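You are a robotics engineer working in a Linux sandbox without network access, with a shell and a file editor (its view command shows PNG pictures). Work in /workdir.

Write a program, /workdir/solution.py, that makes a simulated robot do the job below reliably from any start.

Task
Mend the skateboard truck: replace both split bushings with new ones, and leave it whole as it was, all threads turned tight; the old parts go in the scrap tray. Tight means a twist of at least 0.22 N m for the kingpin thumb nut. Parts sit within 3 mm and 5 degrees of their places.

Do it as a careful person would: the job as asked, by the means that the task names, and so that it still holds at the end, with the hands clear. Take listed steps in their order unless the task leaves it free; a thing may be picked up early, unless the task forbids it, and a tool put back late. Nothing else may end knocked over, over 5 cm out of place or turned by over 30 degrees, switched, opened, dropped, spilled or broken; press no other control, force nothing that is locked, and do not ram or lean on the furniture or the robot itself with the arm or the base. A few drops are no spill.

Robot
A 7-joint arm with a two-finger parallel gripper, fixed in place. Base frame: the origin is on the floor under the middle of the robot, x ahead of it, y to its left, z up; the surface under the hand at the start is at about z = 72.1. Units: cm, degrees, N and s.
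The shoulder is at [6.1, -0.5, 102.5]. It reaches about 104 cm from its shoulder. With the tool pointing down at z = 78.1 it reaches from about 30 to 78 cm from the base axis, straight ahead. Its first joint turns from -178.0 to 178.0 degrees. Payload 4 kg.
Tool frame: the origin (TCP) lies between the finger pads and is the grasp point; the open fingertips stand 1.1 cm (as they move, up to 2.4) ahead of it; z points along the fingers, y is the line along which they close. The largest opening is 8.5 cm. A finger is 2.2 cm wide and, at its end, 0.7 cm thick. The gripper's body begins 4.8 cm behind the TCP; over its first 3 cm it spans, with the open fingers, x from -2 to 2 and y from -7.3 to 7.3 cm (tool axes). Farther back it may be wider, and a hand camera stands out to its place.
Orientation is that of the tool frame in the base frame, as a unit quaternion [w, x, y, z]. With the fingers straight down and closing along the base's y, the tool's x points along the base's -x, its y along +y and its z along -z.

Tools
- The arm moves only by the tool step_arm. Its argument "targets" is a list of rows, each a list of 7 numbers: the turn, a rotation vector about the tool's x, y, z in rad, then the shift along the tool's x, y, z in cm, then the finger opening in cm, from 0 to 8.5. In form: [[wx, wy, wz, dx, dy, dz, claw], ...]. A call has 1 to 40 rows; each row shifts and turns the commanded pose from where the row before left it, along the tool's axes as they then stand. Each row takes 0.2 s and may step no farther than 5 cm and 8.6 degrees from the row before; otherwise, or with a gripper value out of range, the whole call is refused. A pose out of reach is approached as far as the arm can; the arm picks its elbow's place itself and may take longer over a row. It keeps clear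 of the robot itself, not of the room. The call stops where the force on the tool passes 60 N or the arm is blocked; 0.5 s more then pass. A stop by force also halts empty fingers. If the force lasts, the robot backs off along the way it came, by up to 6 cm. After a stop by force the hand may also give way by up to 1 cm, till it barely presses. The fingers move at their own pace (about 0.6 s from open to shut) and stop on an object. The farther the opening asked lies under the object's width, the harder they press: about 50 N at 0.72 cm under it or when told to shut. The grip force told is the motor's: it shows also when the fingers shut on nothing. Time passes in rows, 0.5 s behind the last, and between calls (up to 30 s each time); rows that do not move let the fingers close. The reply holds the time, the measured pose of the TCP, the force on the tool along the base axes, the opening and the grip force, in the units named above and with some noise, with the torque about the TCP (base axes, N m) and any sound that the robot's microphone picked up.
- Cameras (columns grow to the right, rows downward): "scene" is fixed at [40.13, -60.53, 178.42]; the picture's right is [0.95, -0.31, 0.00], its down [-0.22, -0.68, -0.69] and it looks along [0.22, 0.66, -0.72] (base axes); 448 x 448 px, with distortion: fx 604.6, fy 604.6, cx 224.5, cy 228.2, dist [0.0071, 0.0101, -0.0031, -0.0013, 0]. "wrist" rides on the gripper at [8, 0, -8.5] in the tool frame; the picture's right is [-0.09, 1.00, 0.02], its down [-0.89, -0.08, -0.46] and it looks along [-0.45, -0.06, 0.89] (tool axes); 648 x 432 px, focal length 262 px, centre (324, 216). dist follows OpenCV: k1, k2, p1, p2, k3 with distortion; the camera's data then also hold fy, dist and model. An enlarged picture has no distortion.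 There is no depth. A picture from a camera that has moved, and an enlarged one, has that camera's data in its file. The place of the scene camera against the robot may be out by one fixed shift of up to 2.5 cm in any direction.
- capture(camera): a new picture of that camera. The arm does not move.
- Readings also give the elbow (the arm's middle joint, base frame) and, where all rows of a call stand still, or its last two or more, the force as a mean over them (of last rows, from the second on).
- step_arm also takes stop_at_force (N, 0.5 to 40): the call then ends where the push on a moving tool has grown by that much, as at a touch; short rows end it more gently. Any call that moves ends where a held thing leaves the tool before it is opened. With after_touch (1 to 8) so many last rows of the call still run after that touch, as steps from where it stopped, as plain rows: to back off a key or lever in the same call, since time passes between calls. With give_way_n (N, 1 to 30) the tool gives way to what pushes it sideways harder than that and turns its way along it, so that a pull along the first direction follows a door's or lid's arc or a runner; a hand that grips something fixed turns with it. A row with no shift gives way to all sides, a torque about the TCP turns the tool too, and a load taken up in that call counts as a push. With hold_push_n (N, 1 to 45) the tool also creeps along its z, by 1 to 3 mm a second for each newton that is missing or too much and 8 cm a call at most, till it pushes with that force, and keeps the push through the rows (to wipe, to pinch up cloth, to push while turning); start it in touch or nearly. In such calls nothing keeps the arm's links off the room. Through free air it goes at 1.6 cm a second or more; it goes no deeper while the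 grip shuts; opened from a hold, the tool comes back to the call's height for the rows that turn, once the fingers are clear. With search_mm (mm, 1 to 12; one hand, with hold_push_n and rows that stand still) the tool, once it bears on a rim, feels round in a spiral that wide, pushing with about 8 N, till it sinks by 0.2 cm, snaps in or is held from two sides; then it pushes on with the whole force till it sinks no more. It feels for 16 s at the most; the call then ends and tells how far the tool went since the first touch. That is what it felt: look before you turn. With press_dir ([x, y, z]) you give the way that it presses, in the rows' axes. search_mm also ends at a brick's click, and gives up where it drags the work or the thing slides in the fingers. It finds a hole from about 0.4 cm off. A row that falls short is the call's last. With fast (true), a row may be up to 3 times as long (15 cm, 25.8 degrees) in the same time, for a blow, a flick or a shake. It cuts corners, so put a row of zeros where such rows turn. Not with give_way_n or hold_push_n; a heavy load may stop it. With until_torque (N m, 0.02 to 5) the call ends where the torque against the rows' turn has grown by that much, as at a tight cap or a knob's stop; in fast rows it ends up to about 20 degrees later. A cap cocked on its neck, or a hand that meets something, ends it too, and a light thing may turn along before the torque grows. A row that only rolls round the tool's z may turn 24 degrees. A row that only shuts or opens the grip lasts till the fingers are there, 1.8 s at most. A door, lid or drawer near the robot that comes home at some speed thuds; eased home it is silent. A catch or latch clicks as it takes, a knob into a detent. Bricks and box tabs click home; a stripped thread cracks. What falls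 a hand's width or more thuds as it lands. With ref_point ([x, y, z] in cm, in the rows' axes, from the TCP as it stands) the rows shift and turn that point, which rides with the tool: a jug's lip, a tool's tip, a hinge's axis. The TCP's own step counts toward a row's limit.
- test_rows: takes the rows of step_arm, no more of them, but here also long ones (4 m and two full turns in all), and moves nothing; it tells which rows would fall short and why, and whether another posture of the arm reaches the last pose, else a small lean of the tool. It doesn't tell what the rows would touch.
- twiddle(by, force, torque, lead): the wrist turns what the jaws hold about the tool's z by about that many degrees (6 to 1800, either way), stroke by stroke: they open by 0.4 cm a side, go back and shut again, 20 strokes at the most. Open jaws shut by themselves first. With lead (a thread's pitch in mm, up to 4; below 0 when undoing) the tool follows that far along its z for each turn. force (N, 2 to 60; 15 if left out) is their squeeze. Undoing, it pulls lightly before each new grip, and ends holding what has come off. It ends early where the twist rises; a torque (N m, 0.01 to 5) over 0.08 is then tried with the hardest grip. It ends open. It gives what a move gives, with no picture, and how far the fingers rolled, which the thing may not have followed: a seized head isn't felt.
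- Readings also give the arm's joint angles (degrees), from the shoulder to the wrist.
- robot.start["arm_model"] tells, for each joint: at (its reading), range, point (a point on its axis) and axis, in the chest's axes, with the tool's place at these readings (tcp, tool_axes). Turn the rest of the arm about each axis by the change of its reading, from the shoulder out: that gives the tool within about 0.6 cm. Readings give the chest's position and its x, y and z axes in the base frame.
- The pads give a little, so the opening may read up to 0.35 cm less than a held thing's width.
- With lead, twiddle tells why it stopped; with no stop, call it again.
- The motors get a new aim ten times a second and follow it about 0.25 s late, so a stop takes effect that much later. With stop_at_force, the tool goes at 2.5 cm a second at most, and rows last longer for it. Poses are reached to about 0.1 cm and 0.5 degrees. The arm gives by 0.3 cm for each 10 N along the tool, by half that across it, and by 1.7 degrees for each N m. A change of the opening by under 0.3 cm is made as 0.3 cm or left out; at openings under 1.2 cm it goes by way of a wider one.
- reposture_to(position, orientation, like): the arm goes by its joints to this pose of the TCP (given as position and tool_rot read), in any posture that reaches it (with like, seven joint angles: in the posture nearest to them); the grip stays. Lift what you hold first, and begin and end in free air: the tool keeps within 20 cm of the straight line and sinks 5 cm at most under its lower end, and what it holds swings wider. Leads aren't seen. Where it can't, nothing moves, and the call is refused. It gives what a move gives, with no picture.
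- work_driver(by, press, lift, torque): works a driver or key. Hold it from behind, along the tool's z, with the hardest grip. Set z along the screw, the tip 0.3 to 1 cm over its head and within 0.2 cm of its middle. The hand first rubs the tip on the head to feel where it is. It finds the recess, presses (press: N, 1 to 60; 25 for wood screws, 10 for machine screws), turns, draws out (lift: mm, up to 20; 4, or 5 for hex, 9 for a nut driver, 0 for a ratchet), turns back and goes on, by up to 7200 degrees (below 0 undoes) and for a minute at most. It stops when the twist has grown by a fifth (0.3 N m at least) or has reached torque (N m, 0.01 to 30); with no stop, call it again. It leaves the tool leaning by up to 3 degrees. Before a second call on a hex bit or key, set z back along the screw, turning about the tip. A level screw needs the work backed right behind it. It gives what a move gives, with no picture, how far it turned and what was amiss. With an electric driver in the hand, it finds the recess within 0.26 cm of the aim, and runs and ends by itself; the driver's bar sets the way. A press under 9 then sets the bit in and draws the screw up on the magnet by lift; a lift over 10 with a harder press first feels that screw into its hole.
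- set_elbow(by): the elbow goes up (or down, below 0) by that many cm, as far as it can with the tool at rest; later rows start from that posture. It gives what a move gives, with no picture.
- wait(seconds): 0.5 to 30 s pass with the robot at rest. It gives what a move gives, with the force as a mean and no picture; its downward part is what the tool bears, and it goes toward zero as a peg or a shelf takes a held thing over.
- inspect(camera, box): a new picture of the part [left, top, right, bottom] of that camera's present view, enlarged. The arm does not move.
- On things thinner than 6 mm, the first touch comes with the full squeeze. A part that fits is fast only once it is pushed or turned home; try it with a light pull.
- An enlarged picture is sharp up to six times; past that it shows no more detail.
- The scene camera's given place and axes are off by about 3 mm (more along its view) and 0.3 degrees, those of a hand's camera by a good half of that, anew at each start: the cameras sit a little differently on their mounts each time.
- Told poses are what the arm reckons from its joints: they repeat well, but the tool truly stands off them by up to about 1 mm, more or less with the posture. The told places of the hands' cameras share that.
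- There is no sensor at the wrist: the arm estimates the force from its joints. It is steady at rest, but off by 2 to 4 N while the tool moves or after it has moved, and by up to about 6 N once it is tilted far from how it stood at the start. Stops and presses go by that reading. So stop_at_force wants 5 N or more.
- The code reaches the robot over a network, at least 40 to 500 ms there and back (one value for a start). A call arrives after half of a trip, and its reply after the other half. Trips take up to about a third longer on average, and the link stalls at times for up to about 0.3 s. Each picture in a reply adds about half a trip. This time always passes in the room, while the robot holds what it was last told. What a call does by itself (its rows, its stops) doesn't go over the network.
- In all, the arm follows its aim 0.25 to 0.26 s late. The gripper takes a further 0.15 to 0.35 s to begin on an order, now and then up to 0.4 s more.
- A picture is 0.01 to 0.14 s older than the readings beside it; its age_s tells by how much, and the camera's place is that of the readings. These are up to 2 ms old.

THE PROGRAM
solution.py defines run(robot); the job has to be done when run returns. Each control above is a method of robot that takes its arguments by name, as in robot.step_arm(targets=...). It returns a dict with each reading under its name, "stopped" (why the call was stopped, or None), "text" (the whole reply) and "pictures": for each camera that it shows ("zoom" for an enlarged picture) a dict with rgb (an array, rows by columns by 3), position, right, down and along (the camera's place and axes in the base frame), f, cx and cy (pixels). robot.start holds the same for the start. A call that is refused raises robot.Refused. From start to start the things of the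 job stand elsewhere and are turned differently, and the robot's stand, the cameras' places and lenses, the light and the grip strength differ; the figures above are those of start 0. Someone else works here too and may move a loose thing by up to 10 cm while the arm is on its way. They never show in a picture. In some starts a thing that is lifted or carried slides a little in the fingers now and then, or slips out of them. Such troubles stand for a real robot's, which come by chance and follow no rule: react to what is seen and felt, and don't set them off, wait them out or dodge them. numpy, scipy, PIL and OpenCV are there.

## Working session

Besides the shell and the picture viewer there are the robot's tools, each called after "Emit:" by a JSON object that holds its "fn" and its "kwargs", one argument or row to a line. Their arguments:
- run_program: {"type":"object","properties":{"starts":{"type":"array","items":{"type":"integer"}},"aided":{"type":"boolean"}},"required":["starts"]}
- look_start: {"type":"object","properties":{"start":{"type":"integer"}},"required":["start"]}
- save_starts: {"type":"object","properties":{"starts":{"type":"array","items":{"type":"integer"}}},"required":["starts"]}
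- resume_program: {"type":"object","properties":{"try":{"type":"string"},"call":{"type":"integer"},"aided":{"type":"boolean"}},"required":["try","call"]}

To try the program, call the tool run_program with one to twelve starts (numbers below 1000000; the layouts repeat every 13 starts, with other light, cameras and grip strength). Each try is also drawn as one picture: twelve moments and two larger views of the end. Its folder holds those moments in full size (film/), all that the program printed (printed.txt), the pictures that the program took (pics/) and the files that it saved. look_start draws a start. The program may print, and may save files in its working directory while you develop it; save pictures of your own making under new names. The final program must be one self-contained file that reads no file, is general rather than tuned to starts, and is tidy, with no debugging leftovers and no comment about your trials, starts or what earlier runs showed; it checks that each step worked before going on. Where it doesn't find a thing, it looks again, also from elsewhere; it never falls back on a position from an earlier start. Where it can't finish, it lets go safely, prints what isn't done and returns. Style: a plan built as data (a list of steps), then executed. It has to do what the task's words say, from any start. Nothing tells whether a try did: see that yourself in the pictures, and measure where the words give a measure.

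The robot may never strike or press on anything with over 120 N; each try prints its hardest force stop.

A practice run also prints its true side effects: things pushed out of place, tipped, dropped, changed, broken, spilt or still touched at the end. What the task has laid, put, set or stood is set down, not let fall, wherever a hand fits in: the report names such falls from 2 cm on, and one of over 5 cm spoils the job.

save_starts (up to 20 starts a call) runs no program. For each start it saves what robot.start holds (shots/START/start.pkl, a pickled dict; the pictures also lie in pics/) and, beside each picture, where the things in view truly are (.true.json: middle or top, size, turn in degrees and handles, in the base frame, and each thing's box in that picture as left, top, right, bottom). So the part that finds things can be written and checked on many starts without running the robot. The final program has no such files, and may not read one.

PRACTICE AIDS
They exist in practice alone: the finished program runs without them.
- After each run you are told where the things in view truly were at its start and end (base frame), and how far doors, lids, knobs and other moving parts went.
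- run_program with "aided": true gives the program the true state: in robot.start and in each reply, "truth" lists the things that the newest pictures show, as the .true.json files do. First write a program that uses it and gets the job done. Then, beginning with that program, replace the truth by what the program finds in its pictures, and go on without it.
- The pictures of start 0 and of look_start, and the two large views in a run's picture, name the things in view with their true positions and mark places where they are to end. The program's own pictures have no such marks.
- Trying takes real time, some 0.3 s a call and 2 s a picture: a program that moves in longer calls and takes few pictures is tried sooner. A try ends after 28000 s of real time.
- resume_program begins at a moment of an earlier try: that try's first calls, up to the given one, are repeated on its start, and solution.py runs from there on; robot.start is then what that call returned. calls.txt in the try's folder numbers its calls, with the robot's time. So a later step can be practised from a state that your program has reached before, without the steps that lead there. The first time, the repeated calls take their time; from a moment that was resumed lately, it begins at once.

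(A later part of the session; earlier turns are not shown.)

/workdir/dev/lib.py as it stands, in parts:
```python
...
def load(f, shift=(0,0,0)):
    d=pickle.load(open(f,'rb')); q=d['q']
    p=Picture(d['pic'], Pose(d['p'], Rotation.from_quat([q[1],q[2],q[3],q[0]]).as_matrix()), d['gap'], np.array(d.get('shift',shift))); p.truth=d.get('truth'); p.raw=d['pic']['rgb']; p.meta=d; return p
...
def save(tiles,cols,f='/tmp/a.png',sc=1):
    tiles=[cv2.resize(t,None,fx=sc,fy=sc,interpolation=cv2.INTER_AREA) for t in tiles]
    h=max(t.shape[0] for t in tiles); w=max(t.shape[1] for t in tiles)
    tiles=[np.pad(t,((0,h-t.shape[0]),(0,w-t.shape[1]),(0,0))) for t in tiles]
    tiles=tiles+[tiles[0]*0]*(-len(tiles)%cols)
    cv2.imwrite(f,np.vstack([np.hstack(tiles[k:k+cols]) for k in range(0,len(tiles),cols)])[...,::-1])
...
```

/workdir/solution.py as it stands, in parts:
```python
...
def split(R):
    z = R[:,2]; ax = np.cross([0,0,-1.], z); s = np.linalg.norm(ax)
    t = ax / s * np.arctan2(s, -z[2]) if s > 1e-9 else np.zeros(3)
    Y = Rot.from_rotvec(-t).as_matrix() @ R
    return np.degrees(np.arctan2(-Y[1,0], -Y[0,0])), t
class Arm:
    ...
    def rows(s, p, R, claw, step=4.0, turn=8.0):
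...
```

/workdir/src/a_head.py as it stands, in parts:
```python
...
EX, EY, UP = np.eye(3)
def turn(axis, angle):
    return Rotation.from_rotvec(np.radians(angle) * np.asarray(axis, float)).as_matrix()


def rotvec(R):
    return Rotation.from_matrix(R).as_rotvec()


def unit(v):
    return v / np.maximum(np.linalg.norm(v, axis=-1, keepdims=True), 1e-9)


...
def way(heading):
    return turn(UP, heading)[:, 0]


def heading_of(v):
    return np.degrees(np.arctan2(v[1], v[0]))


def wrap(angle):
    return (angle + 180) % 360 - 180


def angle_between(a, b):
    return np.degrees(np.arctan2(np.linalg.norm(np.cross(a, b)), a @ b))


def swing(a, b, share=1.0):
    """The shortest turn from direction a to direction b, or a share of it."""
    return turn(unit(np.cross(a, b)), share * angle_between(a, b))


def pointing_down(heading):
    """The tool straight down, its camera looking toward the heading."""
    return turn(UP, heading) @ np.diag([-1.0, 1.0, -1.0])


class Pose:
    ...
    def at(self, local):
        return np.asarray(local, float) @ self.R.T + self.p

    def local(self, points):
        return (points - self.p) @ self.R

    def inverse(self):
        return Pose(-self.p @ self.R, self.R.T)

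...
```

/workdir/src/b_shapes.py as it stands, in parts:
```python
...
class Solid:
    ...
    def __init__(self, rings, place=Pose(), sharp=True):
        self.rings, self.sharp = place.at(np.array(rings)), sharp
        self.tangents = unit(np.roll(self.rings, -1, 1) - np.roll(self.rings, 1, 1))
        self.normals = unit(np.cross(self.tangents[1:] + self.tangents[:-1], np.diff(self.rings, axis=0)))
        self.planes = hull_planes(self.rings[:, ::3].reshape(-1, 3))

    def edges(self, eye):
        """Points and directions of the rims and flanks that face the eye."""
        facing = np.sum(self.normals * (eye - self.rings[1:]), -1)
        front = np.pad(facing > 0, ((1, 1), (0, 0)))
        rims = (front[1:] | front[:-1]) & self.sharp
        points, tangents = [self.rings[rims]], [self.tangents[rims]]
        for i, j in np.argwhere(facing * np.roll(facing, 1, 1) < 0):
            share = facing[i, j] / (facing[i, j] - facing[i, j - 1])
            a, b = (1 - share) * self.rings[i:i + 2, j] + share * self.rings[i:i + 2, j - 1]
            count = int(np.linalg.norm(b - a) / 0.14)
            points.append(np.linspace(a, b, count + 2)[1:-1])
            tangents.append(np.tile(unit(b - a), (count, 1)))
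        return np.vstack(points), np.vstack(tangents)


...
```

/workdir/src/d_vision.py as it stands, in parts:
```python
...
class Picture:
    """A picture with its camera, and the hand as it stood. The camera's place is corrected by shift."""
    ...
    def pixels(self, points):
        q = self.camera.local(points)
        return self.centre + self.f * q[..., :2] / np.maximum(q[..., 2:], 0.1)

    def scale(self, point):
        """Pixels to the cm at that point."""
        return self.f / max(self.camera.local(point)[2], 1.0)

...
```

```bash
cd /workdir && python3 - <<'E'
import re
s=open('src/a_head.py').read()
s=s.replace('''def pointing_down(heading):
    """The tool straight down, its camera looking toward the heading."""
    return turn(UP, heading) @ np.diag([-1.0, 1.0, -1.0])
''','''def pointing_down(heading, lean=0.0):
    """The tool downward, its camera looking toward the heading. A lean turns the camera's view steeper."""
    return turn(UP, heading) @ turn(EY, 180 + lean)
''')
open('src/a_head.py','w').write(s)
s=open('src/b_shapes.py').read()
s=s.replace('''        self.rings, self.sharp = place.at(np.array(rings)), sharp
''','''        self.rings, self.axis, self.sharp = place.at(np.array(rings)), place.z, sharp
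''')
s=s.replace('''        front = np.pad(facing > 0, ((1, 1), (0, 0)))
''','''        front = np.vstack([(self.rings[0] - eye) @ self.axis, facing, (eye - self.rings[-1]) @ self.axis]) > 0
''')
open('src/b_shapes.py','w').write(s)
E
cat > src/e_arm.py <<'E'


# ---------------------------------------------------------------- the arm

UPPER_ARM, FOREARM, HAND = 42.1, 31.4, 31.0


class Setback(Exception):
    """Something did not go as planned."""


class Arm:
    def __init__(self, robot):
        self.robot = robot
        self.read(robot.start)
        self.opening = min(self.gap, 8.5)
        self.shoulder = np.add(robot.start["chest position"], robot.start["arm_model"]["point"][1])
        self.first_view = Picture(robot.start["pictures"]["wrist"], self.tool, self.gap)
        self.mount = self.tool.inverse() @ self.first_view.camera
        self.camera_shift = np.zeros(3)

    def read(self, reply):
        w, x, y, z = reply["tool_rot"]
        self.tool = Pose(reply["position"], Rotation.from_quat([x, y, z, w]).as_matrix())
        self.gap, self.squeeze, self.roll = reply["finger_gap"], reply["finger_force"], reply["joint angles"][6]
        return reply

    def call(self, name, **arguments):
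        return self.read(getattr(self.robot, name)(**arguments))

    def look(self, point=None, radius=None):
        """A picture of the wrist camera: whole, or enlarged round a point."""
        if point is None:
            data = self.robot.capture(camera="wrist")["pictures"]["wrist"]
        else:
            view = self.first_view
            point = view.tool.at(self.tool.local(point))
            half = view.size * np.clip(radius * view.scale(point) / view.size[1], 1 / 12, 1 / 2)
            middle = np.clip(view.pixels(point), half, view.size - half)
            box = [int(round(edge)) for edge in np.r_[middle - half, middle + half]]
            data = self.robot.inspect(camera="wrist", box=box)["pictures"]["zoom"]
        return Picture(data, self.tool, self.gap, self.camera_shift)

    def inward(self, point):
        """The heading from a point back to the robot, at which the wrist is in the middle of its range."""
        return heading_of(self.shoulder - point)

    def strain(self, pose):
        """How awkward a pose is with the elbow up, from 0 on; infinite if it is out of reach."""
        reach = pose.p - HAND * pose.z - self.shoulder
        length, side = np.linalg.norm(reach), unit(np.cross(UP, reach))
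        if not 30 < length < 72.3:
            return np.inf
        droop = np.degrees(np.arccos((length ** 2 + FOREARM ** 2 - UPPER_ARM ** 2) / (2 * length * FOREARM)))
        forearm = turn(side, droop) @ reach
        hinge = np.cross(forearm, pose.z)
        twist, bend = angle_between(hinge, side), angle_between(forearm, pose.z)
        roll = angle_between(hinge, -pose.R[:, 1])
        return (twist / 90) ** 2 + (roll / 150) ** 2 if twist < 85 and 15 < bend < 110 and roll < 150 else np.inf

    def line(self, start, end, stride):
        """Evenly spaced poses from start to end, the wrist turning the way that keeps it off its stop."""
        states = []
        for pose in (start, end):
            lean = swing(-UP, pose.z)
            roll = wrap(heading_of(-lean.T @ pose.R[:, 0]) - self.inward(pose.p))
            if abs(roll) > 150 and abs(self.roll) > 100:
                roll = self.roll + wrap(roll - self.roll)
            states.append(np.r_[pose.p, np.degrees(rotvec(lean)), roll])
        change = states[1] - states[0]
        angle = np.linalg.norm(change[3:6]) + abs(change[6]) + abs(wrap(self.inward(end.p) - self.inward(start.p)))
        count = int(max(np.linalg.norm(change[:3]) / stride, angle / 7.5)) + 1
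        return [Pose(s[:3], turn(s[3:6], 1) @ pointing_down(s[6] + self.inward(s[:3])))
                for s in np.linspace(*states, count + 1)[1:]]

    def step(self, rows, **options):
        """Run rows of a turn and a shift. Tells whether they ended at a touch that was asked for."""
        for first in range(0, len(rows), 40):
            targets = [[*map(float, row), float(self.opening)] for row in rows[first:first + 40]]
            reply = self.call("step_arm", targets=targets, **options)
            if "out of reach" in reply["text"]:
                raise Setback("a pose was out of reach")
            if "asked" in (reply["stopped"] or ""):
                return True
            if reply["stopped"] and "search_mm" not in options:
                raise Setback(reply["stopped"])
        return False

    def move(self, *waypoints, stride=1.5, rest=0, **options):
        poses = [self.tool]
        for waypoint in waypoints:
            poses += self.line(poses[-1], waypoint, stride)
        steps = [a.inverse() @ b for a, b in zip(poses, poses[1:])]
        return self.step([np.r_[rotvec(s.R), s.p] for s in steps] + rest * [np.zeros(6)], **options)

    def feel(self, target, force=8):
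        """Move slowly till the hand meets something. Tells whether it did."""
        return self.move(target, stride=0.2, stop_at_force=force)

    def settle(self, target):
        """Come to rest exactly at a pose close by."""
        self.move(target, rest=2)
        for _ in range(3):
            if np.linalg.norm(target.p - self.tool.p) < 0.035:
                break
            self.move(Pose(0.3 * self.tool.p + 0.7 * target.p, self.tool.R), rest=2)

    def set_opening(self, opening):
        self.opening = opening
        self.step(np.zeros((2, 6)))
E
cat > dev/build.sh <<'E'
#!/bin/bash
# usage: build.sh [tail files...]
cd /workdir; cat src/*.py "$@" > solution.py; python3 -m py_compile solution.py && wc -l solution.py
E
chmod +x dev/build.sh
cat > dev/t_log.py <<'E'


# ---- development only
import pickle
np.set_printoptions(precision=2, suppress=True, linewidth=200)
_look, _call = Arm.look, Arm.call
_n = [0]
TRUTH = [None]
class _Spy:
    def __init__(s, robot): s.r = robot; s.n = 0; s.start = robot.start; s.Refused = robot.Refused
    def __getattr__(s, name):
        def f(**kw):
            s.n += 1
            s.last = getattr(s.r, name)(**kw)
            if s.last.get('truth'): TRUTH[0] = s.last['truth']
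            return s.last
        return f
def look(self, point=None, radius=None, tag=''):
    pic = _look(self, point, radius)
    r = self.robot.last; d = dict(r['pictures']['wrist' if point is None else 'zoom'])
    d['rgb'] = None
    x, y, z, w = Rotation.from_matrix(self.tool.R).as_quat()
    pic.n = self.robot.n
    pickle.dump(dict(pic=d, p=self.tool.p, q=[w, x, y, z], gap=self.gap, shift=self.camera_shift.copy(), truth=r.get('truth'), point=point, tag=tag), open('m%03d.pkl' % self.robot.n, 'wb'))
    return pic
def call(self, name, **kw):
    r = _call(self, name, **kw)
    skip = ('time','position','tool_rot','ft_force','wrist_torque','finger_gap','finger_force','joint angles','elbow','chest position','chest axes','truth','pictures','mean force','stopped')
    extra = [l[:150] for l in r['text'].split('\n') if l.split(':')[0] not in skip and not l.startswith(('joints allow','stopped'))]
    print('   .%d %s%s t%.0f' % (self.robot.n, name if name != 'step_arm' else 'r%d' % len(kw['targets']), {k: v for k, v in kw.items() if k != 'targets'} or '', r['time']), self.tool.p, 'J7 %.0f' % self.roll, np.degrees(self.tool.z[:2]).round(1), 'F', r['ft_force'], 'gap', self.gap, self.squeeze, (r['stopped'] or '')[:110], extra or '')
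    return r
Arm.look, Arm.call = look, call
def truth(name): return [t for t in TRUTH[0] or [] if name in t['name']]
def show(pose): return '%s yaw %.1f z %s' % (pose.p, heading_of(pose.R[:, 0]), np.degrees(pose.z).round(1))
E
cat > dev/t_collect.py <<'E'
def run(robot):
    robot = _Spy(robot); TRUTH[0] = robot.start['truth']; T0 = list(TRUTH[0])
    pickle.dump(T0, open('truth.pkl', 'wb'))
    arm = Arm(robot)
    nut = np.array(truth('thumb')[0]['centre']); h = truth('hanger')[0]
    table = h['foot_top_z'][0] - 7.5
    truck = Pose([nut[0], nut[1], table + 8.3], turn(UP, h['yaw'] + 90)); yaw = h['yaw'] + 90
    spare = [np.array(t['centre']) for t in truth('barrel')]; scrap = np.array(truth('scrap')[0]['top'])
    def over(point, height):
        R = pointing_down(arm.inward(point), 25)
        cam = np.array([point[0], point[1], table + height]) + 3 * way(arm.inward(point))
        return Pose(cam - R @ arm.mount.p, R)
    arm.opening = 0.5
    P = over(68 * way(heading_of(nut) + np.random.uniform(-6, 6)), 38); print(arm.strain(P))
    arm.move(P, stride=4, rest=2); arm.look(tag='survey')
    arm.look(nut, 9, tag='survey_truck')
    for s in spare: arm.look(s, 3, tag='survey_spare')
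    P = over(truck.at((-3, 22, 0)), 30); print(arm.strain(P))
    arm.move(P, stride=4, rest=2); arm.look(tag='trays')
    arm.opening = 4.2
    P = Pose(spare[0] + 6 * UP, pointing_down(arm.inward(spare[0]))); print(arm.strain(P))
    arm.move(P + 12 * UP, P, stride=3, rest=2); arm.look(spare[0], 3, tag='spare')
    arm.move(P + 15 * UP, stride=4)
    for k, hd in enumerate((90, 180, 270)):
        P = Pose(truck.at((0, 0, 11.0)), pointing_down(yaw + hd)); print(arm.strain(P))
        arm.move(*([P + 4 * UP] if k == 0 else []), P, stride=3, rest=2); arm.look(nut, 2.5, tag='nut%d' % k); arm.look(tag='truck%d' % k)
    P = Pose(truck.at((0, 7.5, 11.0)), pointing_down(yaw + 90))
    arm.move(P, stride=3, rest=2); arm.look(nut, 2.5, tag='nut3')
    P = Pose(truck.at((0, -5, 11.0)), pointing_down(yaw + 90))
    arm.move(P, stride=3, rest=2); arm.look(nut - UP, 3.5, tag='side')
    arm.opening = 0.0
    arm.settle(Pose(truck.at((0, 0, 8.6)), pointing_down(yaw + 90)))
    arm.feel(arm.tool + -2 * UP, 7)
    print('TOUCH', arm.tool.p[2] - 2.4, 'truth top', truth('thumb')[0]['foot_top_z'], 'table', table, robot.last['ft_force'])
    pickle.dump(arm.tool.p[2] - 2.4, open('touch.pkl', 'wb'))
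    arm.move(arm.tool + 5 * UP)
E
dev/build.sh dev/t_log.py dev/t_collect.py
```

```text
441 solution.py
```

Emit:
{"fn": "run_program", "kwargs": {
  "starts": [1,8],
  "aided": true
}}

```text
start 1: the program ran to its end; ended at 47 s after 28 calls; force stops 0; side effects: none; picture: runs/014_start1/film.png
truly, at the start (base frame, cm): barrel bushing middle [24.2, 61.7, 72.6], turned 2.0 degrees; wheeled truck hanger middle [50.7, 43.5, 82.1], turned -52.0 degrees; barrel bushing middle [24.3, 55.4, 72.6], turned 55.0 degrees; kingpin thumb nut middle [52.0, 41.8, 84.4], turned -150.0 degrees; split bushing middle [52.0, 41.8, 82.5], turned -52.0 degrees; scrap tray inside top [37.2, 68.3, 71.9], turned -38.0 degrees; spares tray middle [25.2, 58.2, 72.1], turned -66.0 degrees
truly, at the end (base frame, cm): barrel bushing middle [24.2, 61.7, 72.6], turned 2.0 degrees; wheeled truck hanger middle [50.7, 43.5, 82.1], turned -52.0 degrees; barrel bushing middle [24.3, 55.4, 72.6], turned 55.0 degrees; kingpin thumb nut middle [52.0, 41.8, 84.4], turned -150.0 degrees; split bushing middle [52.0, 41.8, 80.5], turned -52.0 degrees; split bushing middle [52.0, 41.8, 82.5], turned -52.0 degrees; scrap tray inside top [37.2, 68.3, 71.9], turned -38.0 degrees; truck leaflet middle [63.3, 67.5, 84.8], turned -50.0 degrees; scrap tray middle [37.2, 68.3, 73.0], turned -38.0 degrees; spares tray middle [25.2, 58.2, 72.1], turned -66.0 degrees
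1.0289436117734109e-05
   .1 r25 t6 [51.67 32.73 98.75] J7 17 [19.5 14.4] F [-0.8, 0.1, 0.7] gap 0.48 0.0  
1.6323388818283386e-05
   .6 r9 t10 [33.16 51.2  90.72] J7 16 [11.2 21.2] F [1.0, -0.1, -0.7] gap 0.48 0.1  
1.674076217264838e-33
   .8 r12 t13 [24.12 61.72 78.7 ] J7 8 [-0.2  0. ] F [-0.3, -0.5, 0.3] gap 4.2 0.1  
   .10 r4 t15 [24.26 61.62 93.61] J7 7 [-0.1  0.2] F [0.4, 0.0, -0.5] gap 4.2 0.1  
0.39831275340896716
   .11 r21 t20 [51.94 41.86 90.82] J7 -76 [0.2 0.2] F [-0.4, -0.3, 0.5] gap 4.2 0.2  
0.000968469143935745
   .14 r15 t24 [52.02 41.79 90.91] J7 6 [ 0.  -0.1] F [0.0, 0.5, 0.9] gap 4.2 0.1  
0.32362418487890454
   .17 r15 t29 [52.02 41.73 90.71] J7 87 [0. 0.] F [-0.5, 0.0, -0.6] gap 4.2 0.1  
   .20 r28 t36 [47.43 47.74 90.67] J7 -84 [-0.1 -0.1] F [-0.4, -0.5, 1.0] gap 4.2 0.1  
   .22 r7 t38 [55.08 37.93 90.85] J7 -72 [-0.1 -0.1] F [0.4, 0.4, 0.5] gap 4.2 0.1  
   .24 r6 t40 [51.98 41.72 88.36] J7 -76 [0.2 0.3] F [1.3, 0.5, 1.0] gap 0.0 24.3  
   .25 r3 t41 [52.03 41.8  88.38] J7 -76 [0.2 0.3] F [0.5, 0.7, 0.5] gap 0.0 24.3  
   .26 r3 t43 [52.03 41.8  88.4 ] J7 -76 [0.2 0.3] F [0.5, 0.8, 0.6] gap 0.0 24.6  
   .27 r11{'stop_at_force': 7} t45 [52.02 41.8  87.74] J7 -76 [-0.   0.3] F [-1.0, -0.8, 1.0] gap 0.0 22.1 stopped in row 8: the force on the tool changed by as much as was asked; the commanded pose now lies on the ro 
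TOUCH 85.33999999999999 truth top [83.4, 85.4] table 71.5 [-1.0, -0.8, 1.0]
   .28 r4 t46 [51.96 41.81 92.8 ] J7 -77 [0.2 0.3] F [0.2, 0.1, 0.0] gap 0.0 25.3

start 8: the program crashed; ended at 13 s after 8 calls; force stops 0; side effects: none; picture: runs/014_start8/film.png
truly, at the start (base frame, cm): barrel bushing middle [61.9, 40.0, 73.9], turned -86.0 degrees; wheeled truck hanger middle [65.7, 7.9, 83.4], turned -92.0 degrees; barrel bushing middle [58.8, 34.4, 73.9], turned -119.0 degrees; kingpin thumb nut middle [65.6, 5.7, 85.4], turned 38.0 degrees; split bushing middle [65.6, 5.7, 83.7], turned -92.0 degrees; scrap tray inside top [72.7, 30.9, 73.2], turned -93.0 degrees
truly, at the end (base frame, cm): barrel bushing middle [61.9, 40.0, 73.9], turned -86.0 degrees; wheeled truck hanger middle [65.7, 7.9, 83.4], turned -92.0 degrees; barrel bushing middle [58.8, 34.4, 73.9], turned -119.0 degrees; kingpin thumb nut middle [65.6, 5.7, 85.4], turned 38.0 degrees; split bushing middle [65.6, 5.7, 83.7], turned -92.0 degrees; scrap tray inside top [72.7, 30.9, 73.2], turned -93.0 degrees; spares tray middle [58.8, 39.1, 73.4], turned -115.0 degrees; scrap tray middle [72.7, 30.9, 74.3], turned -93.0 degrees; truck leaflet middle [91.9, 4.5, 86.1], turned -92.0 degrees
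1.1765254405468592e-05
   .1 r29 t6 [60.77  6.1  99.68] J7 -18 [24.2  2.6] F [-0.6, 0.3, 0.8] gap 0.53 0.0  
1.9037058165984786e-05
   .6 r8 t10 [56.9  24.95 91.69] J7 -41 [21.5 10.5] F [0.8, 0.1, 2.2] gap 0.53 0.1  
2.8932823566006768e-33
   .8 r13 t13 [59.19 31.56 91.82] J7 -43 [12.2  6.2] F [-0.4, 0.9, 0.7] gap 4.23 0.0  ['out of reach, approached as far as the arm can: row 3 (row 3: joint 1 at its end (1 is at the shoulder); short by 0.9 cm and 2.0 degrees)']
Traceback (most recent call last):
  File "solution.py", line 427, in run
    arm.move(P + 12 * UP, P, stride=3, rest=2); arm.look(spare[0], 3, tag='spare')
    ~~~~~~~~^^^^^^^^^^^^^^^^^^^^^^^^^^^^^^^^^^
  File "solution.py", line 355, in move
    return self.step([np.r_[rotvec(s.R), s.p] for s in steps] + rest * [np.zeros(6)], **options)
           ~~~~~~~~~^^^^^^^^^^^^^^^^^^^^^^^^^^^^^^^^^^^^^^^^^^^^^^^^^^^^^^^^^^^^^^^^^^^^^^^^^^^^
  File "solution.py", line 343, in step
    raise Setback("a pose was out of reach")
<run_path>.Setback: a pose was out of reach
```

```bash
cd /workdir && python3 - <<'E'
s=open('src/e_arm.py').read()
s=s.replace('''    def line(self, start''','''    def raise_elbow(self, point):
        """Go to a point in free air, into the posture with the elbow up and the wrist untwisted."""
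        x, y, z, w = Rotation.from_matrix(pointing_down(self.inward(point))).as_quat().tolist()
        self.call("reposture_to", position=point.tolist(), orientation=[w, x, y, z],
                  like=[float(heading_of(point)), 20, 0, 75, 0, 85, 0])

    def line(self, start''')
open('src/e_arm.py','w').write(s)
s=open('dev/t_collect.py').read()
s=s.replace("    arm.opening = 0.5\n","    arm.raise_elbow(48 * way(heading_of(nut)) + 110 * UP); print(robot.last['joint angles'])\n    arm.opening = 0.5\n")
s=s.replace("    arm = Arm(robot)\n","    arm = Arm(robot); Arm.call = _call\n").replace("; print(arm.strain(P))","")
open('dev/t_collect.py','w').write(s)
E
dev/build.sh dev/t_log.py dev/t_collect.py
```

```text
448 solution.py
```

Emit:
{"fn": "run_program", "kwargs": {
  "starts": [0,2,3,4,5,6,7,8,9,10,11,12],
  "aided": true
}}

```text
start 0: the program ran to its end; ended at 57 s after 30 calls; force stops 0; side effects: none; picture: runs/015_start0/film.png
truly, at the start (base frame, cm): barrel bushing middle [58.9, 24.2, 73.2], turned 16.0 degrees; wheeled truck hanger middle [73.2, 5.1, 82.7], turned -91.0 degrees; barrel bushing middle [57.0, 19.6, 73.2], turned -124.0 degrees; kingpin thumb nut middle [73.1, 2.9, 84.7], turned -91.0 degrees; split bushing middle [73.1, 2.9, 83.1], turned -91.0 degrees; scrap tray inside top [80.8, 26.8, 72.5], turned -75.0 degrees; spares tray middle [58.2, 20.1, 72.7], turned -93.0 degrees
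truly, at the end (base frame, cm): barrel bushing middle [58.9, 24.2, 73.2], turned 16.0 degrees; wheeled truck hanger middle [73.2, 5.1, 82.7], turned -91.0 degrees; barrel bushing middle [57.0, 19.6, 73.2], turned -124.0 degrees; kingpin thumb nut middle [73.1, 2.9, 84.7], turned -91.0 degrees; split bushing middle [73.1, 2.9, 81.1], turned -91.0 degrees; split bushing middle [73.1, 2.9, 83.1], turned -91.0 degrees; spares tray middle [58.2, 20.1, 72.7], turned -93.0 degrees; scrap tray middle [80.8, 26.8, 73.6], turned -75.0 degrees; truck leaflet middle [101.9, 14.5, 85.4], turned -85.0 degrees
[3.6, 14.5, 1.5, 79.6, -0.4, 85.8, 1.3]
TOUCH 85.71 truth top [83.8, 85.7] table 72.1 [-1.3, 2.0, 2.4]

start 2: the program ran to its end; ended at 60 s after 30 calls; force stops 0; side effects: none; picture: runs/015_start2/film.png
truly, at the start (base frame, cm): barrel bushing middle [54.7, 20.1, 72.6], turned -16.0 degrees; wheeled truck hanger middle [71.5, -0.4, 82.1], turned -92.0 degrees; barrel bushing middle [60.3, 12.1, 72.6], turned 99.0 degrees; kingpin thumb nut middle [71.4, -2.6, 84.1], turned -92.0 degrees; split bushing middle [71.4, -2.6, 82.4], turned -92.0 degrees; scrap tray inside top [77.9, 25.5, 71.9], turned -101.0 degrees
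truly, at the end (base frame, cm): barrel bushing middle [54.7, 20.1, 72.6], turned -16.0 degrees; wheeled truck hanger middle [71.5, -0.4, 82.1], turned -92.0 degrees; barrel bushing middle [60.3, 12.1, 72.6], turned 99.0 degrees; kingpin thumb nut middle [71.4, -2.6, 84.1], turned -92.0 degrees; split bushing middle [71.4, -2.6, 80.4], turned -92.0 degrees; split bushing middle [71.4, -2.6, 82.4], turned -92.0 degrees; scrap tray inside top [77.9, 25.5, 71.9], turned -101.0 degrees; truck leaflet middle [96.9, 3.9, 84.7], turned -92.0 degrees; spares tray middle [58.4, 17.0, 72.1], turned -46.0 degrees; scrap tray middle [77.9, 25.5, 73.0], turned -101.0 degrees
[-4.1, 14.7, -2.1, 79.4, 0.5, 85.9, 0.2]
TOUCH 85.02 truth top [83.1, 85.0] table 71.5 [-0.7, 0.1, 0.1]

start 3: the program ran to its end; ended at 47 s after 30 calls; force stops 0; side effects: none; picture: runs/015_start3/film.png
truly, at the start (base frame, cm): barrel bushing middle [59.5, 25.8, 73.2], turned -173.0 degrees; wheeled truck hanger middle [69.3, 1.1, 82.7], turned -92.0 degrees; barrel bushing middle [55.0, 21.2, 73.2], turned -12.0 degrees; kingpin thumb nut middle [69.2, -1.1, 84.9], turned 168.0 degrees; split bushing middle [69.2, -1.1, 81.1], turned -92.0 degrees; split bushing middle [69.2, -1.1, 83.1], turned -92.0 degrees; scrap tray inside top [82.8, 25.9, 72.5], turned -89.0 degrees; spares tray middle [59.0, 24.0, 72.7], turned -137.0 degrees
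truly, at the end (base frame, cm): barrel bushing middle [59.5, 25.8, 73.2], turned -173.0 degrees; wheeled truck hanger middle [69.3, 1.1, 82.7], turned -92.0 degrees; barrel bushing middle [55.0, 21.2, 73.2], turned -12.0 degrees; kingpin thumb nut middle [69.2, -1.1, 84.9], turned 168.0 degrees; split bushing middle [69.2, -1.1, 81.1], turned -92.0 degrees; split bushing middle [69.2, -1.1, 83.1], turned -92.0 degrees; truck leaflet middle [91.8, -6.5, 85.4], turned -93.0 degrees; spares tray middle [59.0, 24.0, 72.7], turned -137.0 degrees; scrap tray middle [82.8, 25.9, 73.6], turned -89.0 degrees
[-3.1, 14.6, -2.4, 79.5, 0.4, 85.8, 0.4]
TOUCH 85.75999999999999 truth top [83.9, 85.8] table 72.1 [0.2, 0.4, 1.2]

start 4: the program ran to its end; ended at 49 s after 30 calls; force stops 0; side effects: none; picture: runs/015_start4/film.png
truly, at the start (base frame, cm): barrel bushing middle [69.2, -6.9, 73.1], turned 162.0 degrees; wheeled truck hanger middle [61.0, -30.7, 82.6], turned -134.0 degrees; barrel bushing middle [68.0, -11.7, 73.1], turned -3.0 degrees; kingpin thumb nut middle [59.5, -32.3, 84.9], turned 117.0 degrees; split bushing middle [59.5, -32.3, 83.0], turned -134.0 degrees; scrap tray inside top [80.9, -20.9, 72.4], turned -114.0 degrees
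truly, at the end (base frame, cm): barrel bushing middle [69.2, -6.9, 73.1], turned 162.0 degrees; wheeled truck hanger middle [61.0, -30.7, 82.6], turned -134.0 degrees; barrel bushing middle [68.0, -11.7, 73.1], turned -3.0 degrees; kingpin thumb nut middle [59.5, -32.3, 84.9], turned 117.0 degrees; split bushing middle [59.5, -32.3, 81.0], turned -134.0 degrees; split bushing middle [59.5, -32.3, 83.0], turned -134.0 degrees; scrap tray inside top [80.9, -20.9, 72.4], turned -114.0 degrees; scrap tray middle [80.9, -20.9, 73.5], turned -114.0 degrees; spares tray middle [70.5, -10.0, 72.6], turned -98.0 degrees; truck leaflet middle [93.3, -39.2, 85.3], turned -138.0 degrees
[-32.5, 15.8, 0.1, 77.8, -0.2, 86.4, 0.7]
TOUCH 85.86999999999999 truth top [83.9, 85.8] table 72.0 [0.7, 0.6, 0.5]

start 5: the program ran to its end; ended at 50 s after 30 calls; force stops 0; side effects: none; picture: runs/015_start5/film.png
truly, at the start (base frame, cm): barrel bushing middle [55.1, 20.7, 73.2], turned -35.0 degrees; wheeled truck hanger middle [66.6, -2.2, 82.7], turned -97.0 degrees; barrel bushing middle [53.4, 12.0, 73.2], turned -82.0 degrees; kingpin thumb nut middle [66.4, -4.4, 84.7], turned -97.0 degrees; split bushing middle [66.4, -4.4, 83.0], turned -97.0 degrees; scrap tray inside top [75.4, 21.3, 72.5], turned -90.0 degrees; spares tray middle [54.7, 17.4, 72.7], turned -116.0 degrees
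truly, at the end (base frame, cm): barrel bushing middle [55.1, 20.7, 73.2], turned -35.0 degrees; wheeled truck hanger middle [66.6, -2.2, 82.7], turned -97.0 degrees; barrel bushing middle [53.4, 12.0, 73.2], turned -82.0 degrees; kingpin thumb nut middle [66.4, -4.4, 84.7], turned -97.0 degrees; split bushing middle [66.4, -4.4, 81.0], turned -97.0 degrees; split bushing middle [66.4, -4.4, 83.0], turned -97.0 degrees; scrap tray inside top [75.4, 21.3, 72.5], turned -90.0 degrees; truck leaflet middle [93.6, -8.6, 85.3], turned -105.0 degrees; spares tray middle [54.7, 17.4, 72.7], turned -116.0 degrees; scrap tray middle [75.4, 21.3, 73.6], turned -90.0 degrees
[-8.0, 14.9, -4.5, 79.2, 1.1, 86.0, 0.1]
TOUCH 85.55999999999999 truth top [83.7, 85.6] table 72.1 [-1.0, 0.8, 3.2]

start 6: the program ran to its end; ended at 44 s after 28 calls; force stops 0; side effects: none; picture: runs/015_start6/film.png
truly, at the start (base frame, cm): barrel bushing middle [31.0, 56.8, 72.2], turned -59.0 degrees; wheeled truck hanger middle [50.2, 50.7, 81.7], turned -46.0 degrees; barrel bushing middle [35.4, 54.2, 72.2], turned 65.0 degrees; kingpin thumb nut middle [51.8, 49.1, 83.7], turned -46.0 degrees; split bushing middle [51.8, 49.1, 80.0], turned -46.0 degrees; split bushing middle [51.8, 49.1, 82.0], turned -46.0 degrees; scrap tray inside top [39.7, 74.1, 71.5], turned -40.0 degrees
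truly, at the end (base frame, cm): barrel bushing middle [31.0, 56.8, 72.2], turned -59.0 degrees; wheeled truck hanger middle [50.2, 50.7, 81.7], turned -46.0 degrees; barrel bushing middle [35.4, 54.2, 72.2], turned 65.0 degrees; kingpin thumb nut middle [51.8, 49.1, 83.7], turned -46.0 degrees; split bushing middle [51.8, 49.1, 80.0], turned -46.0 degrees; split bushing middle [51.8, 49.1, 82.0], turned -46.0 degrees; scrap tray inside top [39.7, 74.1, 71.5], turned -40.0 degrees; spares tray middle [33.7, 57.7, 71.7], turned -44.0 degrees; truck leaflet middle [63.2, 78.8, 84.4], turned -52.0 degrees; scrap tray middle [39.7, 74.1, 72.6], turned -40.0 degrees
[46.8, 17.5, -2.8, 75.6, 0.9, 87.2, 0.2]
TOUCH 84.63 truth top [82.7, 84.7] table 71.1 [0.0, 0.5, 0.9]

start 7: the program ran to its end; ended at 54 s after 30 calls; force stops 0; side effects: none; picture: runs/015_start7/film.png
truly, at the start (base frame, cm): barrel bushing middle [51.6, 25.1, 72.6], turned -38.0 degrees; wheeled truck hanger middle [64.0, -5.3, 82.1], turned -89.0 degrees; barrel bushing middle [53.1, 18.1, 72.6], turned 126.0 degrees; kingpin thumb nut middle [64.1, -7.5, 84.3], turned 51.0 degrees; split bushing middle [64.1, -7.5, 80.5], turned -89.0 degrees; split bushing middle [64.1, -7.5, 82.5], turned -89.0 degrees; scrap tray inside top [71.2, 16.5, 71.9], turned -94.0 degrees
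truly, at the end (base frame, cm): barrel bushing middle [51.6, 25.1, 72.6], turned -38.0 degrees; wheeled truck hanger middle [64.0, -5.3, 82.1], turned -89.0 degrees; barrel bushing middle [53.1, 18.1, 72.6], turned 126.0 degrees; kingpin thumb nut middle [64.1, -7.5, 84.3], turned 51.0 degrees; split bushing middle [64.1, -7.5, 80.5], turned -89.0 degrees; split bushing middle [64.1, -7.5, 82.5], turned -89.0 degrees; scrap tray inside top [71.2, 16.5, 71.9], turned -94.0 degrees; truck leaflet middle [89.6, -9.0, 84.8], turned -93.0 degrees; scrap tray middle [71.2, 16.5, 73.0], turned -94.0 degrees; spares tray middle [53.6, 23.1, 72.1], turned -72.0 degrees
[-10.0, 14.8, -2.8, 79.3, 0.6, 85.9, 0.2]
TOUCH 85.25999999999999 truth top [83.4, 85.3] table 71.5 [-1.5, 0.0, 1.4]

start 8: the program ran to its end; ended at 50 s after 27 calls; force stops 0; side effects: none; picture: runs/015_start8/film.png
truly, at the start (base frame, cm): barrel bushing middle [61.9, 40.0, 73.9], turned -86.0 degrees; wheeled truck hanger middle [65.7, 7.9, 83.4], turned -92.0 degrees; barrel bushing middle [58.8, 34.4, 73.9], turned -119.0 degrees; kingpin thumb nut middle [65.6, 5.7, 85.4], turned 38.0 degrees; split bushing middle [65.6, 5.7, 83.7], turned -92.0 degrees; scrap tray inside top [72.7, 30.9, 73.2], turned -93.0 degrees
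truly, at the end (base frame, cm): barrel bushing middle [61.9, 40.0, 73.9], turned -86.0 degrees; wheeled truck hanger middle [65.7, 7.9, 83.4], turned -92.0 degrees; barrel bushing middle [58.8, 34.4, 73.9], turned -119.0 degrees; kingpin thumb nut middle [65.6, 5.7, 85.4], turned 38.0 degrees; split bushing middle [65.6, 5.7, 81.7], turned -92.0 degrees; split bushing middle [65.6, 5.7, 83.7], turned -92.0 degrees; scrap tray inside top [72.7, 30.9, 73.2], turned -93.0 degrees; truck leaflet middle [91.9, 4.5, 86.1], turned -92.0 degrees; scrap tray middle [72.7, 30.9, 74.3], turned -93.0 degrees; spares tray middle [58.8, 39.1, 73.4], turned -115.0 degrees
[6.5, 14.5, 1.3, 79.6, -0.3, 85.8, 0.1]
TOUCH 86.39999999999999 truth top [84.5, 86.4] table 72.8 [-0.5, -0.6, 4.0]

start 9: the program ran to its end; ended at 55 s after 30 calls; force stops 0; side effects: none; picture: runs/015_start9/film.png
truly, at the start (base frame, cm): barrel bushing middle [57.1, 43.9, 72.3], turned 72.0 degrees; wheeled truck hanger middle [71.8, 21.3, 81.8], turned -85.0 degrees; barrel bushing middle [59.1, 37.2, 72.3], turned 126.0 degrees; kingpin thumb nut middle [72.0, 19.2, 83.9], turned -85.0 degrees; split bushing middle [72.0, 19.2, 80.2], turned -85.0 degrees; split bushing middle [72.0, 19.2, 82.2], turned -85.0 degrees; scrap tray inside top [76.8, 51.0, 71.6], turned -99.0 degrees
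truly, at the end (base frame, cm): barrel bushing middle [57.1, 43.9, 72.3], turned 72.0 degrees; wheeled truck hanger middle [71.8, 21.3, 81.8], turned -85.0 degrees; barrel bushing middle [59.1, 37.2, 72.3], turned 126.0 degrees; kingpin thumb nut middle [72.0, 19.2, 83.9], turned -85.0 degrees; split bushing middle [72.0, 19.2, 80.2], turned -85.0 degrees; split bushing middle [72.0, 19.2, 82.2], turned -85.0 degrees; scrap tray inside top [76.8, 51.0, 71.6], turned -99.0 degrees; truck leaflet middle [99.2, 32.0, 84.5], turned -89.0 degrees; spares tray middle [59.2, 40.9, 71.8], turned -46.0 degrees; scrap tray middle [76.8, 51.0, 72.7], turned -99.0 degrees
[15.8, 14.9, -1.6, 79.1, 0.6, 85.9, 0.3]
TOUCH 84.78 truth top [82.9, 84.8] table 71.2 [-0.4, 0.0, 1.1]

start 10: the program ran to its end; ended at 52 s after 28 calls; force stops 0; side effects: none; picture: runs/015_start10/film.png
truly, at the start (base frame, cm): barrel bushing middle [58.1, 33.8, 74.0], turned -15.0 degrees; wheeled truck hanger middle [71.9, 10.9, 83.5], turned -84.0 degrees; barrel bushing middle [54.4, 26.2, 74.0], turned -9.0 degrees; kingpin thumb nut middle [72.2, 8.7, 85.7], turned 100.0 degrees; split bushing middle [72.2, 8.7, 81.8], turned -84.0 degrees; split bushing middle [72.2, 8.7, 83.8], turned -84.0 degrees; scrap tray inside top [77.1, 34.0, 73.3], turned -68.0 degrees; spares tray middle [57.6, 28.9, 73.5], turned -115.0 degrees
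truly, at the end (base frame, cm): barrel bushing middle [58.1, 33.8, 74.0], turned -15.0 degrees; wheeled truck hanger middle [71.9, 10.9, 83.5], turned -84.0 degrees; barrel bushing middle [54.4, 26.2, 74.0], turned -9.0 degrees; kingpin thumb nut middle [72.2, 8.7, 85.7], turned 100.0 degrees; split bushing middle [72.2, 8.7, 81.8], turned -84.0 degrees; split bushing middle [72.2, 8.7, 83.8], turned -84.0 degrees; scrap tray inside top [77.1, 34.0, 73.3], turned -68.0 degrees; truck leaflet middle [96.7, 6.0, 86.1], turned -85.0 degrees; spares tray middle [57.6, 28.9, 73.5], turned -115.0 degrees; scrap tray middle [77.1, 34.0, 74.4], turned -68.0 degrees
[9.0, 14.6, 2.1, 79.5, -0.7, 85.8, 1.6]
TOUCH 86.66 truth top [84.7, 86.6] table 72.9 [0.9, -0.2, 0.8]

start 11: the program ran to its end; ended at 48 s after 30 calls; force stops 0; side effects: none; picture: runs/015_start11/film.png
truly, at the start (base frame, cm): barrel bushing middle [58.1, 18.6, 72.8], turned 32.0 degrees; wheeled truck hanger middle [65.4, -7.8, 82.3], turned -85.0 degrees; barrel bushing middle [62.9, 15.8, 72.8], turned 76.0 degrees; kingpin thumb nut middle [65.6, -10.0, 84.5], turned -175.0 degrees; split bushing middle [65.6, -10.0, 82.6], turned -85.0 degrees; scrap tray inside top [77.0, 18.2, 72.1], turned -119.0 degrees
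truly, at the end (base frame, cm): barrel bushing middle [58.1, 18.6, 72.8], turned 32.0 degrees; wheeled truck hanger middle [65.4, -7.8, 82.3], turned -85.0 degrees; barrel bushing middle [62.9, 15.8, 72.8], turned 76.0 degrees; kingpin thumb nut middle [65.6, -10.0, 84.5], turned -175.0 degrees; split bushing middle [65.6, -10.0, 80.6], turned -85.0 degrees; split bushing middle [65.6, -10.0, 82.6], turned -85.0 degrees; scrap tray inside top [77.0, 18.2, 72.1], turned -119.0 degrees; truck leaflet middle [93.0, -13.6, 84.9], turned -81.0 degrees; spares tray middle [61.3, 16.7, 72.3], turned -71.0 degrees; scrap tray middle [77.0, 18.2, 73.2], turned -119.0 degrees
[-12.7, 15.0, -3.8, 79.1, 1.0, 86.0, 0.0]
TOUCH 85.49 truth top [83.6, 85.5] table 71.7 [-0.3, -1.1, 0.5]

start 12: the program ran to its end; ended at 54 s after 30 calls; force stops 0; side effects: none; picture: runs/015_start12/film.png
truly, at the start (base frame, cm): barrel bushing middle [26.3, 57.1, 72.8], turned 117.0 degrees; wheeled truck hanger middle [50.1, 50.9, 82.3], turned -50.0 degrees; barrel bushing middle [31.9, 53.3, 72.8], turned 86.0 degrees; kingpin thumb nut middle [51.6, 49.3, 84.3], turned -50.0 degrees; split bushing middle [51.6, 49.3, 82.6], turned -50.0 degrees; scrap tray inside top [41.3, 74.3, 72.1], turned -53.0 degrees
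truly, at the end (base frame, cm): barrel bushing middle [26.3, 57.1, 72.8], turned 117.0 degrees; wheeled truck hanger middle [50.1, 50.9, 82.3], turned -50.0 degrees; barrel bushing middle [31.9, 53.3, 72.8], turned 86.0 degrees; kingpin thumb nut middle [51.6, 49.3, 84.3], turned -50.0 degrees; split bushing middle [51.6, 49.3, 80.6], turned -50.0 degrees; split bushing middle [51.6, 49.3, 82.6], turned -50.0 degrees; scrap tray inside top [41.3, 74.3, 72.1], turned -53.0 degrees; spares tray middle [29.9, 56.8, 72.3], turned -39.0 degrees; scrap tray middle [41.3, 74.3, 73.2], turned -53.0 degrees; truck leaflet middle [61.4, 80.6, 84.9], turned -44.0 degrees
[47.5, 17.4, -2.0, 75.7, 0.5, 87.0, 0.0]
TOUCH 85.25 truth top [83.3, 85.2] table 71.7 [-1.0, 1.1, 0.8]
```

```bash
cd /workdir && ls runs/015_start2 runs/015_start2/pics | tr '\n' ' ' && cat >> dev/lib.py <<'E'
import os
def loadm(f, shift=None):
    """a picture of a run, by its m###.pkl"""
    d=pickle.load(open(f,'rb')); q=d['q']; n=int(os.path.basename(f)[1:-4])+d.get('offset',0)
    g=[x for x in glob.glob(os.path.dirname(f)+'/pics/%03d_*.png'%n) if 'scene' not in x]
    if d['pic'].get('rgb') is None: d['pic']['rgb']=cv2.imdecode(d['png'],1) if 'png' in d else cv2.imread(g[0])[...,::-1].copy()
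    p=Picture(d['pic'], Pose(d['p'], Rotation.from_quat([q[1],q[2],q[3],q[0]]).as_matrix()), d['gap'], np.array(d['shift'] if shift is None else shift)); p.truth=d.get('truth'); p.raw=d['pic']['rgb']; p.meta=d; return p
def tagged(run, tag, shift=None):
    return [loadm(f,shift) for f in sorted(glob.glob(run+'/m*.pkl')) if pickle.load(open(f,'rb')).get('tag')==tag]
SETS=sorted(glob.glob('/workdir/runs/015_*')+glob.glob('/workdir/runs/016_*')+['/workdir/runs/014_start1'],key=lambda s:int(s.split('start')[1]))
def true_truck(run):
    T=pickle.load(open(run+'/truth.pkl','rb')); nut=[t for t in T if 'thumb' in t['name']][0]['centre']; h=[t for t in T if 'hanger' in t['name']][0]
    return Pose([nut[0],nut[1],h['foot_top_z'][0]+.8],turn(UP,h['yaw']+90)),T
E
cat > /tmp/m.py <<'E'
import sys; sys.path.insert(0,'/workdir/dev')
from lib import *
save([tagged(r,'survey')[0].raw for r in SETS[:12]]+[tagged(r,'trays')[0].raw for r in SETS[2:12:3]],4,sc=.62)
E
python3 /tmp/m.py
```

```text
runs/015_start2: calls.txt film film.png m003.pkl m004.pkl m005.pkl m006.pkl m008.pkl m010.pkl m013.pkl m014.pkl m016.pkl m017.pkl m019.pkl m020.pkl m022.pkl m024.pkl pics printed.txt solution.py touch.pkl truth.pkl  runs/015_start2/pics: 000_scene.json 000_scene.png 000_wrist.json 000_wrist.png 004_wrist.json 004_wrist.png 005_zoom.json 005_zoom.png 006_zoom.json 006_zoom.png 007_zoom.json 007_zoom.png 010_wrist.json 010_wrist.png 012_zoom.json 012_zoom.png 017_zoom.json 017_zoom.png 018_wrist.json 018_wrist.png 021_zoom.json 021_zoom.png 022_wrist.json 022_wrist.png 025_zoom.json 025_zoom.png 026_wrist.json 026_wrist.png 029_zoom.json 029_zoom.png 031_zoom.json 031_zoom.png Traceback (most recent call last):
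  File "/tmp/m.py", line 3, in <module>
    save([tagged(r,'survey')[0].raw for r in SETS[:12]]+[tagged(r,'trays')[0].raw for r in SETS[2:12:3]],4,sc=.62)
          ~~~~~~^^^^^^^^^^^^
  File "/workdir/dev/lib.py", line 51, in tagged
    return [loadm(f,shift) for f in sorted(glob.glob(run+'/m*.pkl')) if pickle.load(open(f,'rb')).get('tag')==tag]
            ~~~~~^^^^^^^^^
  File "/workdir/dev/lib.py", line 48, in loadm
    if d['pic'].get('rgb') is None: d['pic']['rgb']=cv2.imdecode(d['png'],1) if 'png' in d else cv2.imread(g[0])[...,::-1].copy()
                                                                                                           ~^^^
IndexError: list index out of range
```

View /tmp/a.png

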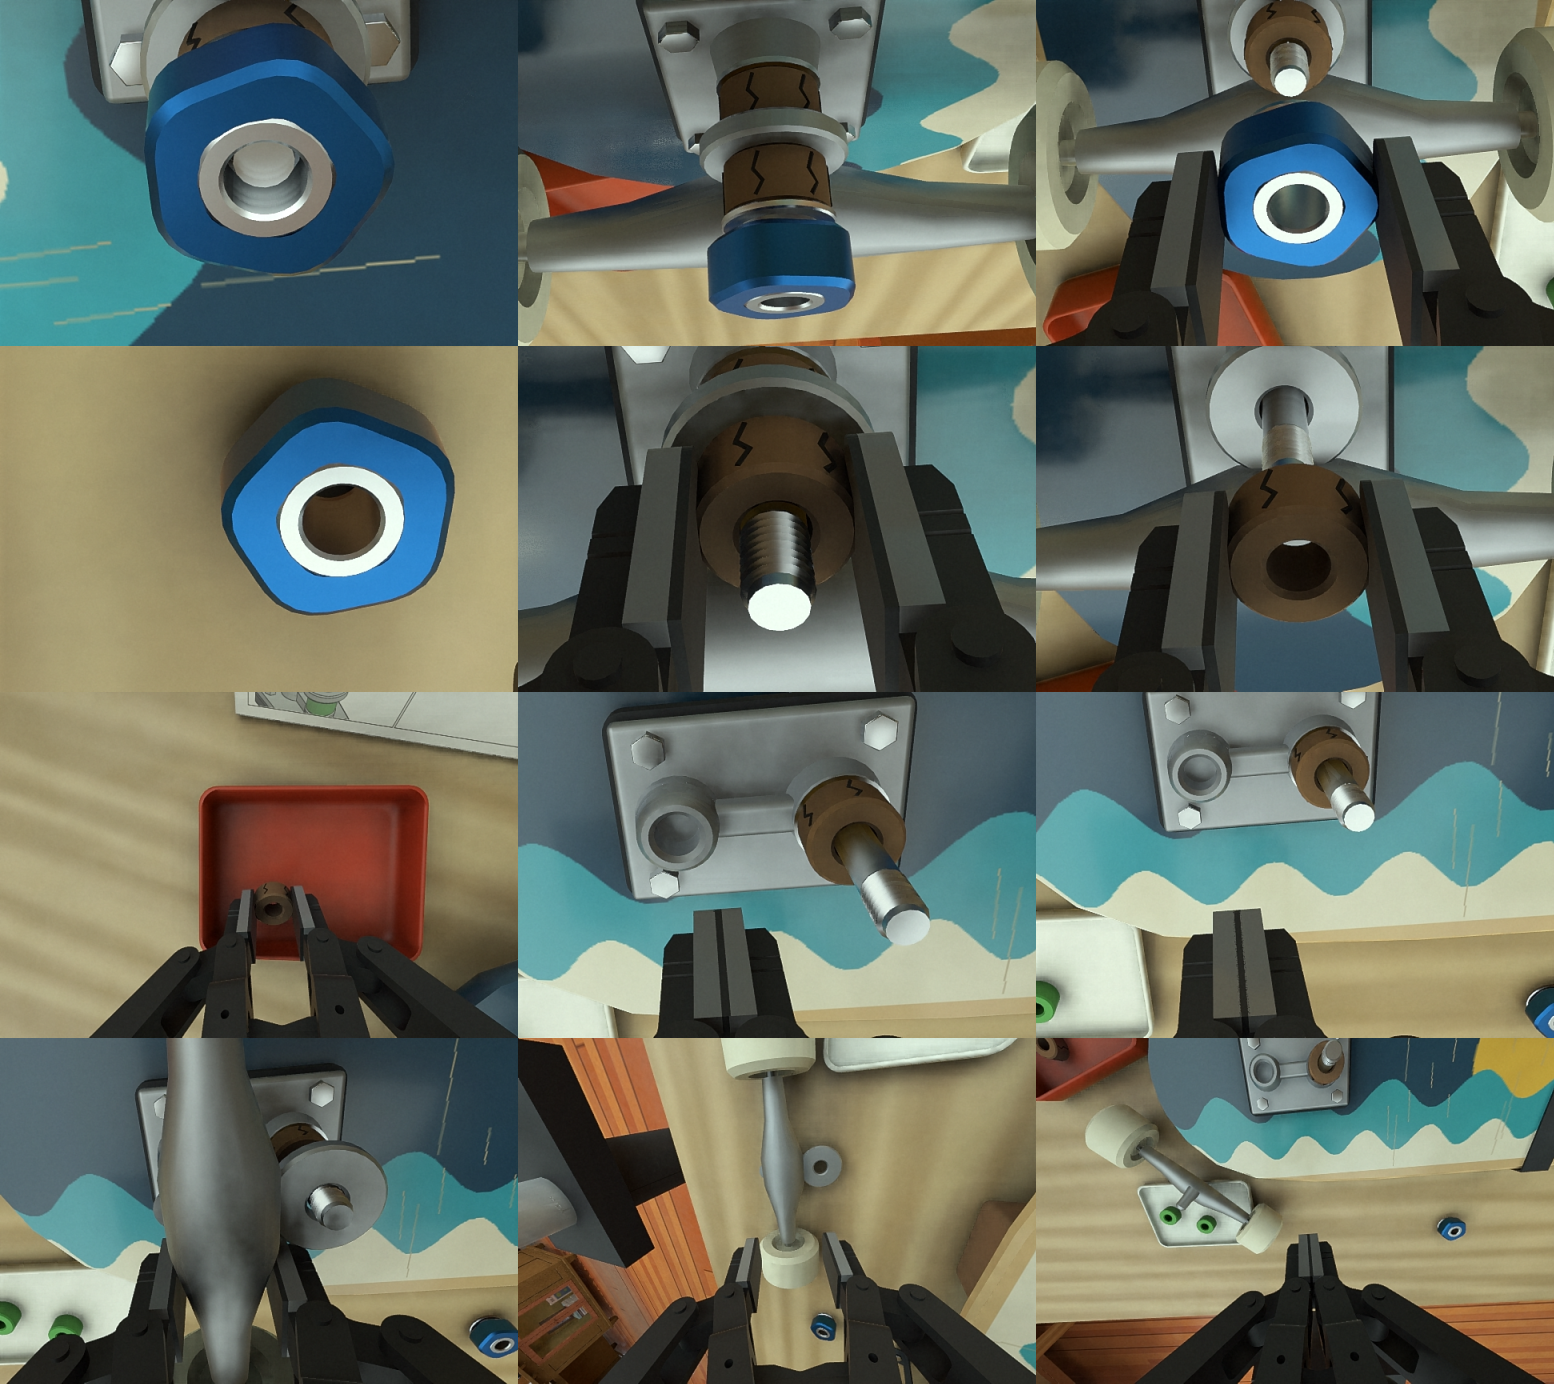

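```bash
cd /workdir && python3 - <<'E'
s=open('dev/lib.py').read()
s=s.replace("""    g=[x for x in glob.glob(os.path.dirname(f)+'/pics/%03d_*.png'%n) if 'scene' not in x]
""","""    ms=sorted(glob.glob(os.path.dirname(f)+'/m[0-9]*.pkl')); g=sorted(glob.glob(os.path.dirname(f)+'/pics/*.png'))[ms.index(f)-len(ms):]
""")
open('dev/lib.py','w').write(s)
s=open('dev/t_log.py').read()
s=s.replace("    d['rgb'] = None\n","    png = cv2.imencode('.png', np.ascontiguousarray(d['rgb']))[1]; d['rgb'] = None\n").replace("dict(pic=d, ","dict(pic=d, png=png, ")
open('dev/t_log.py','w').write(s)
E
python3 /tmp/m.py && echo ok
```

```text
ok
```

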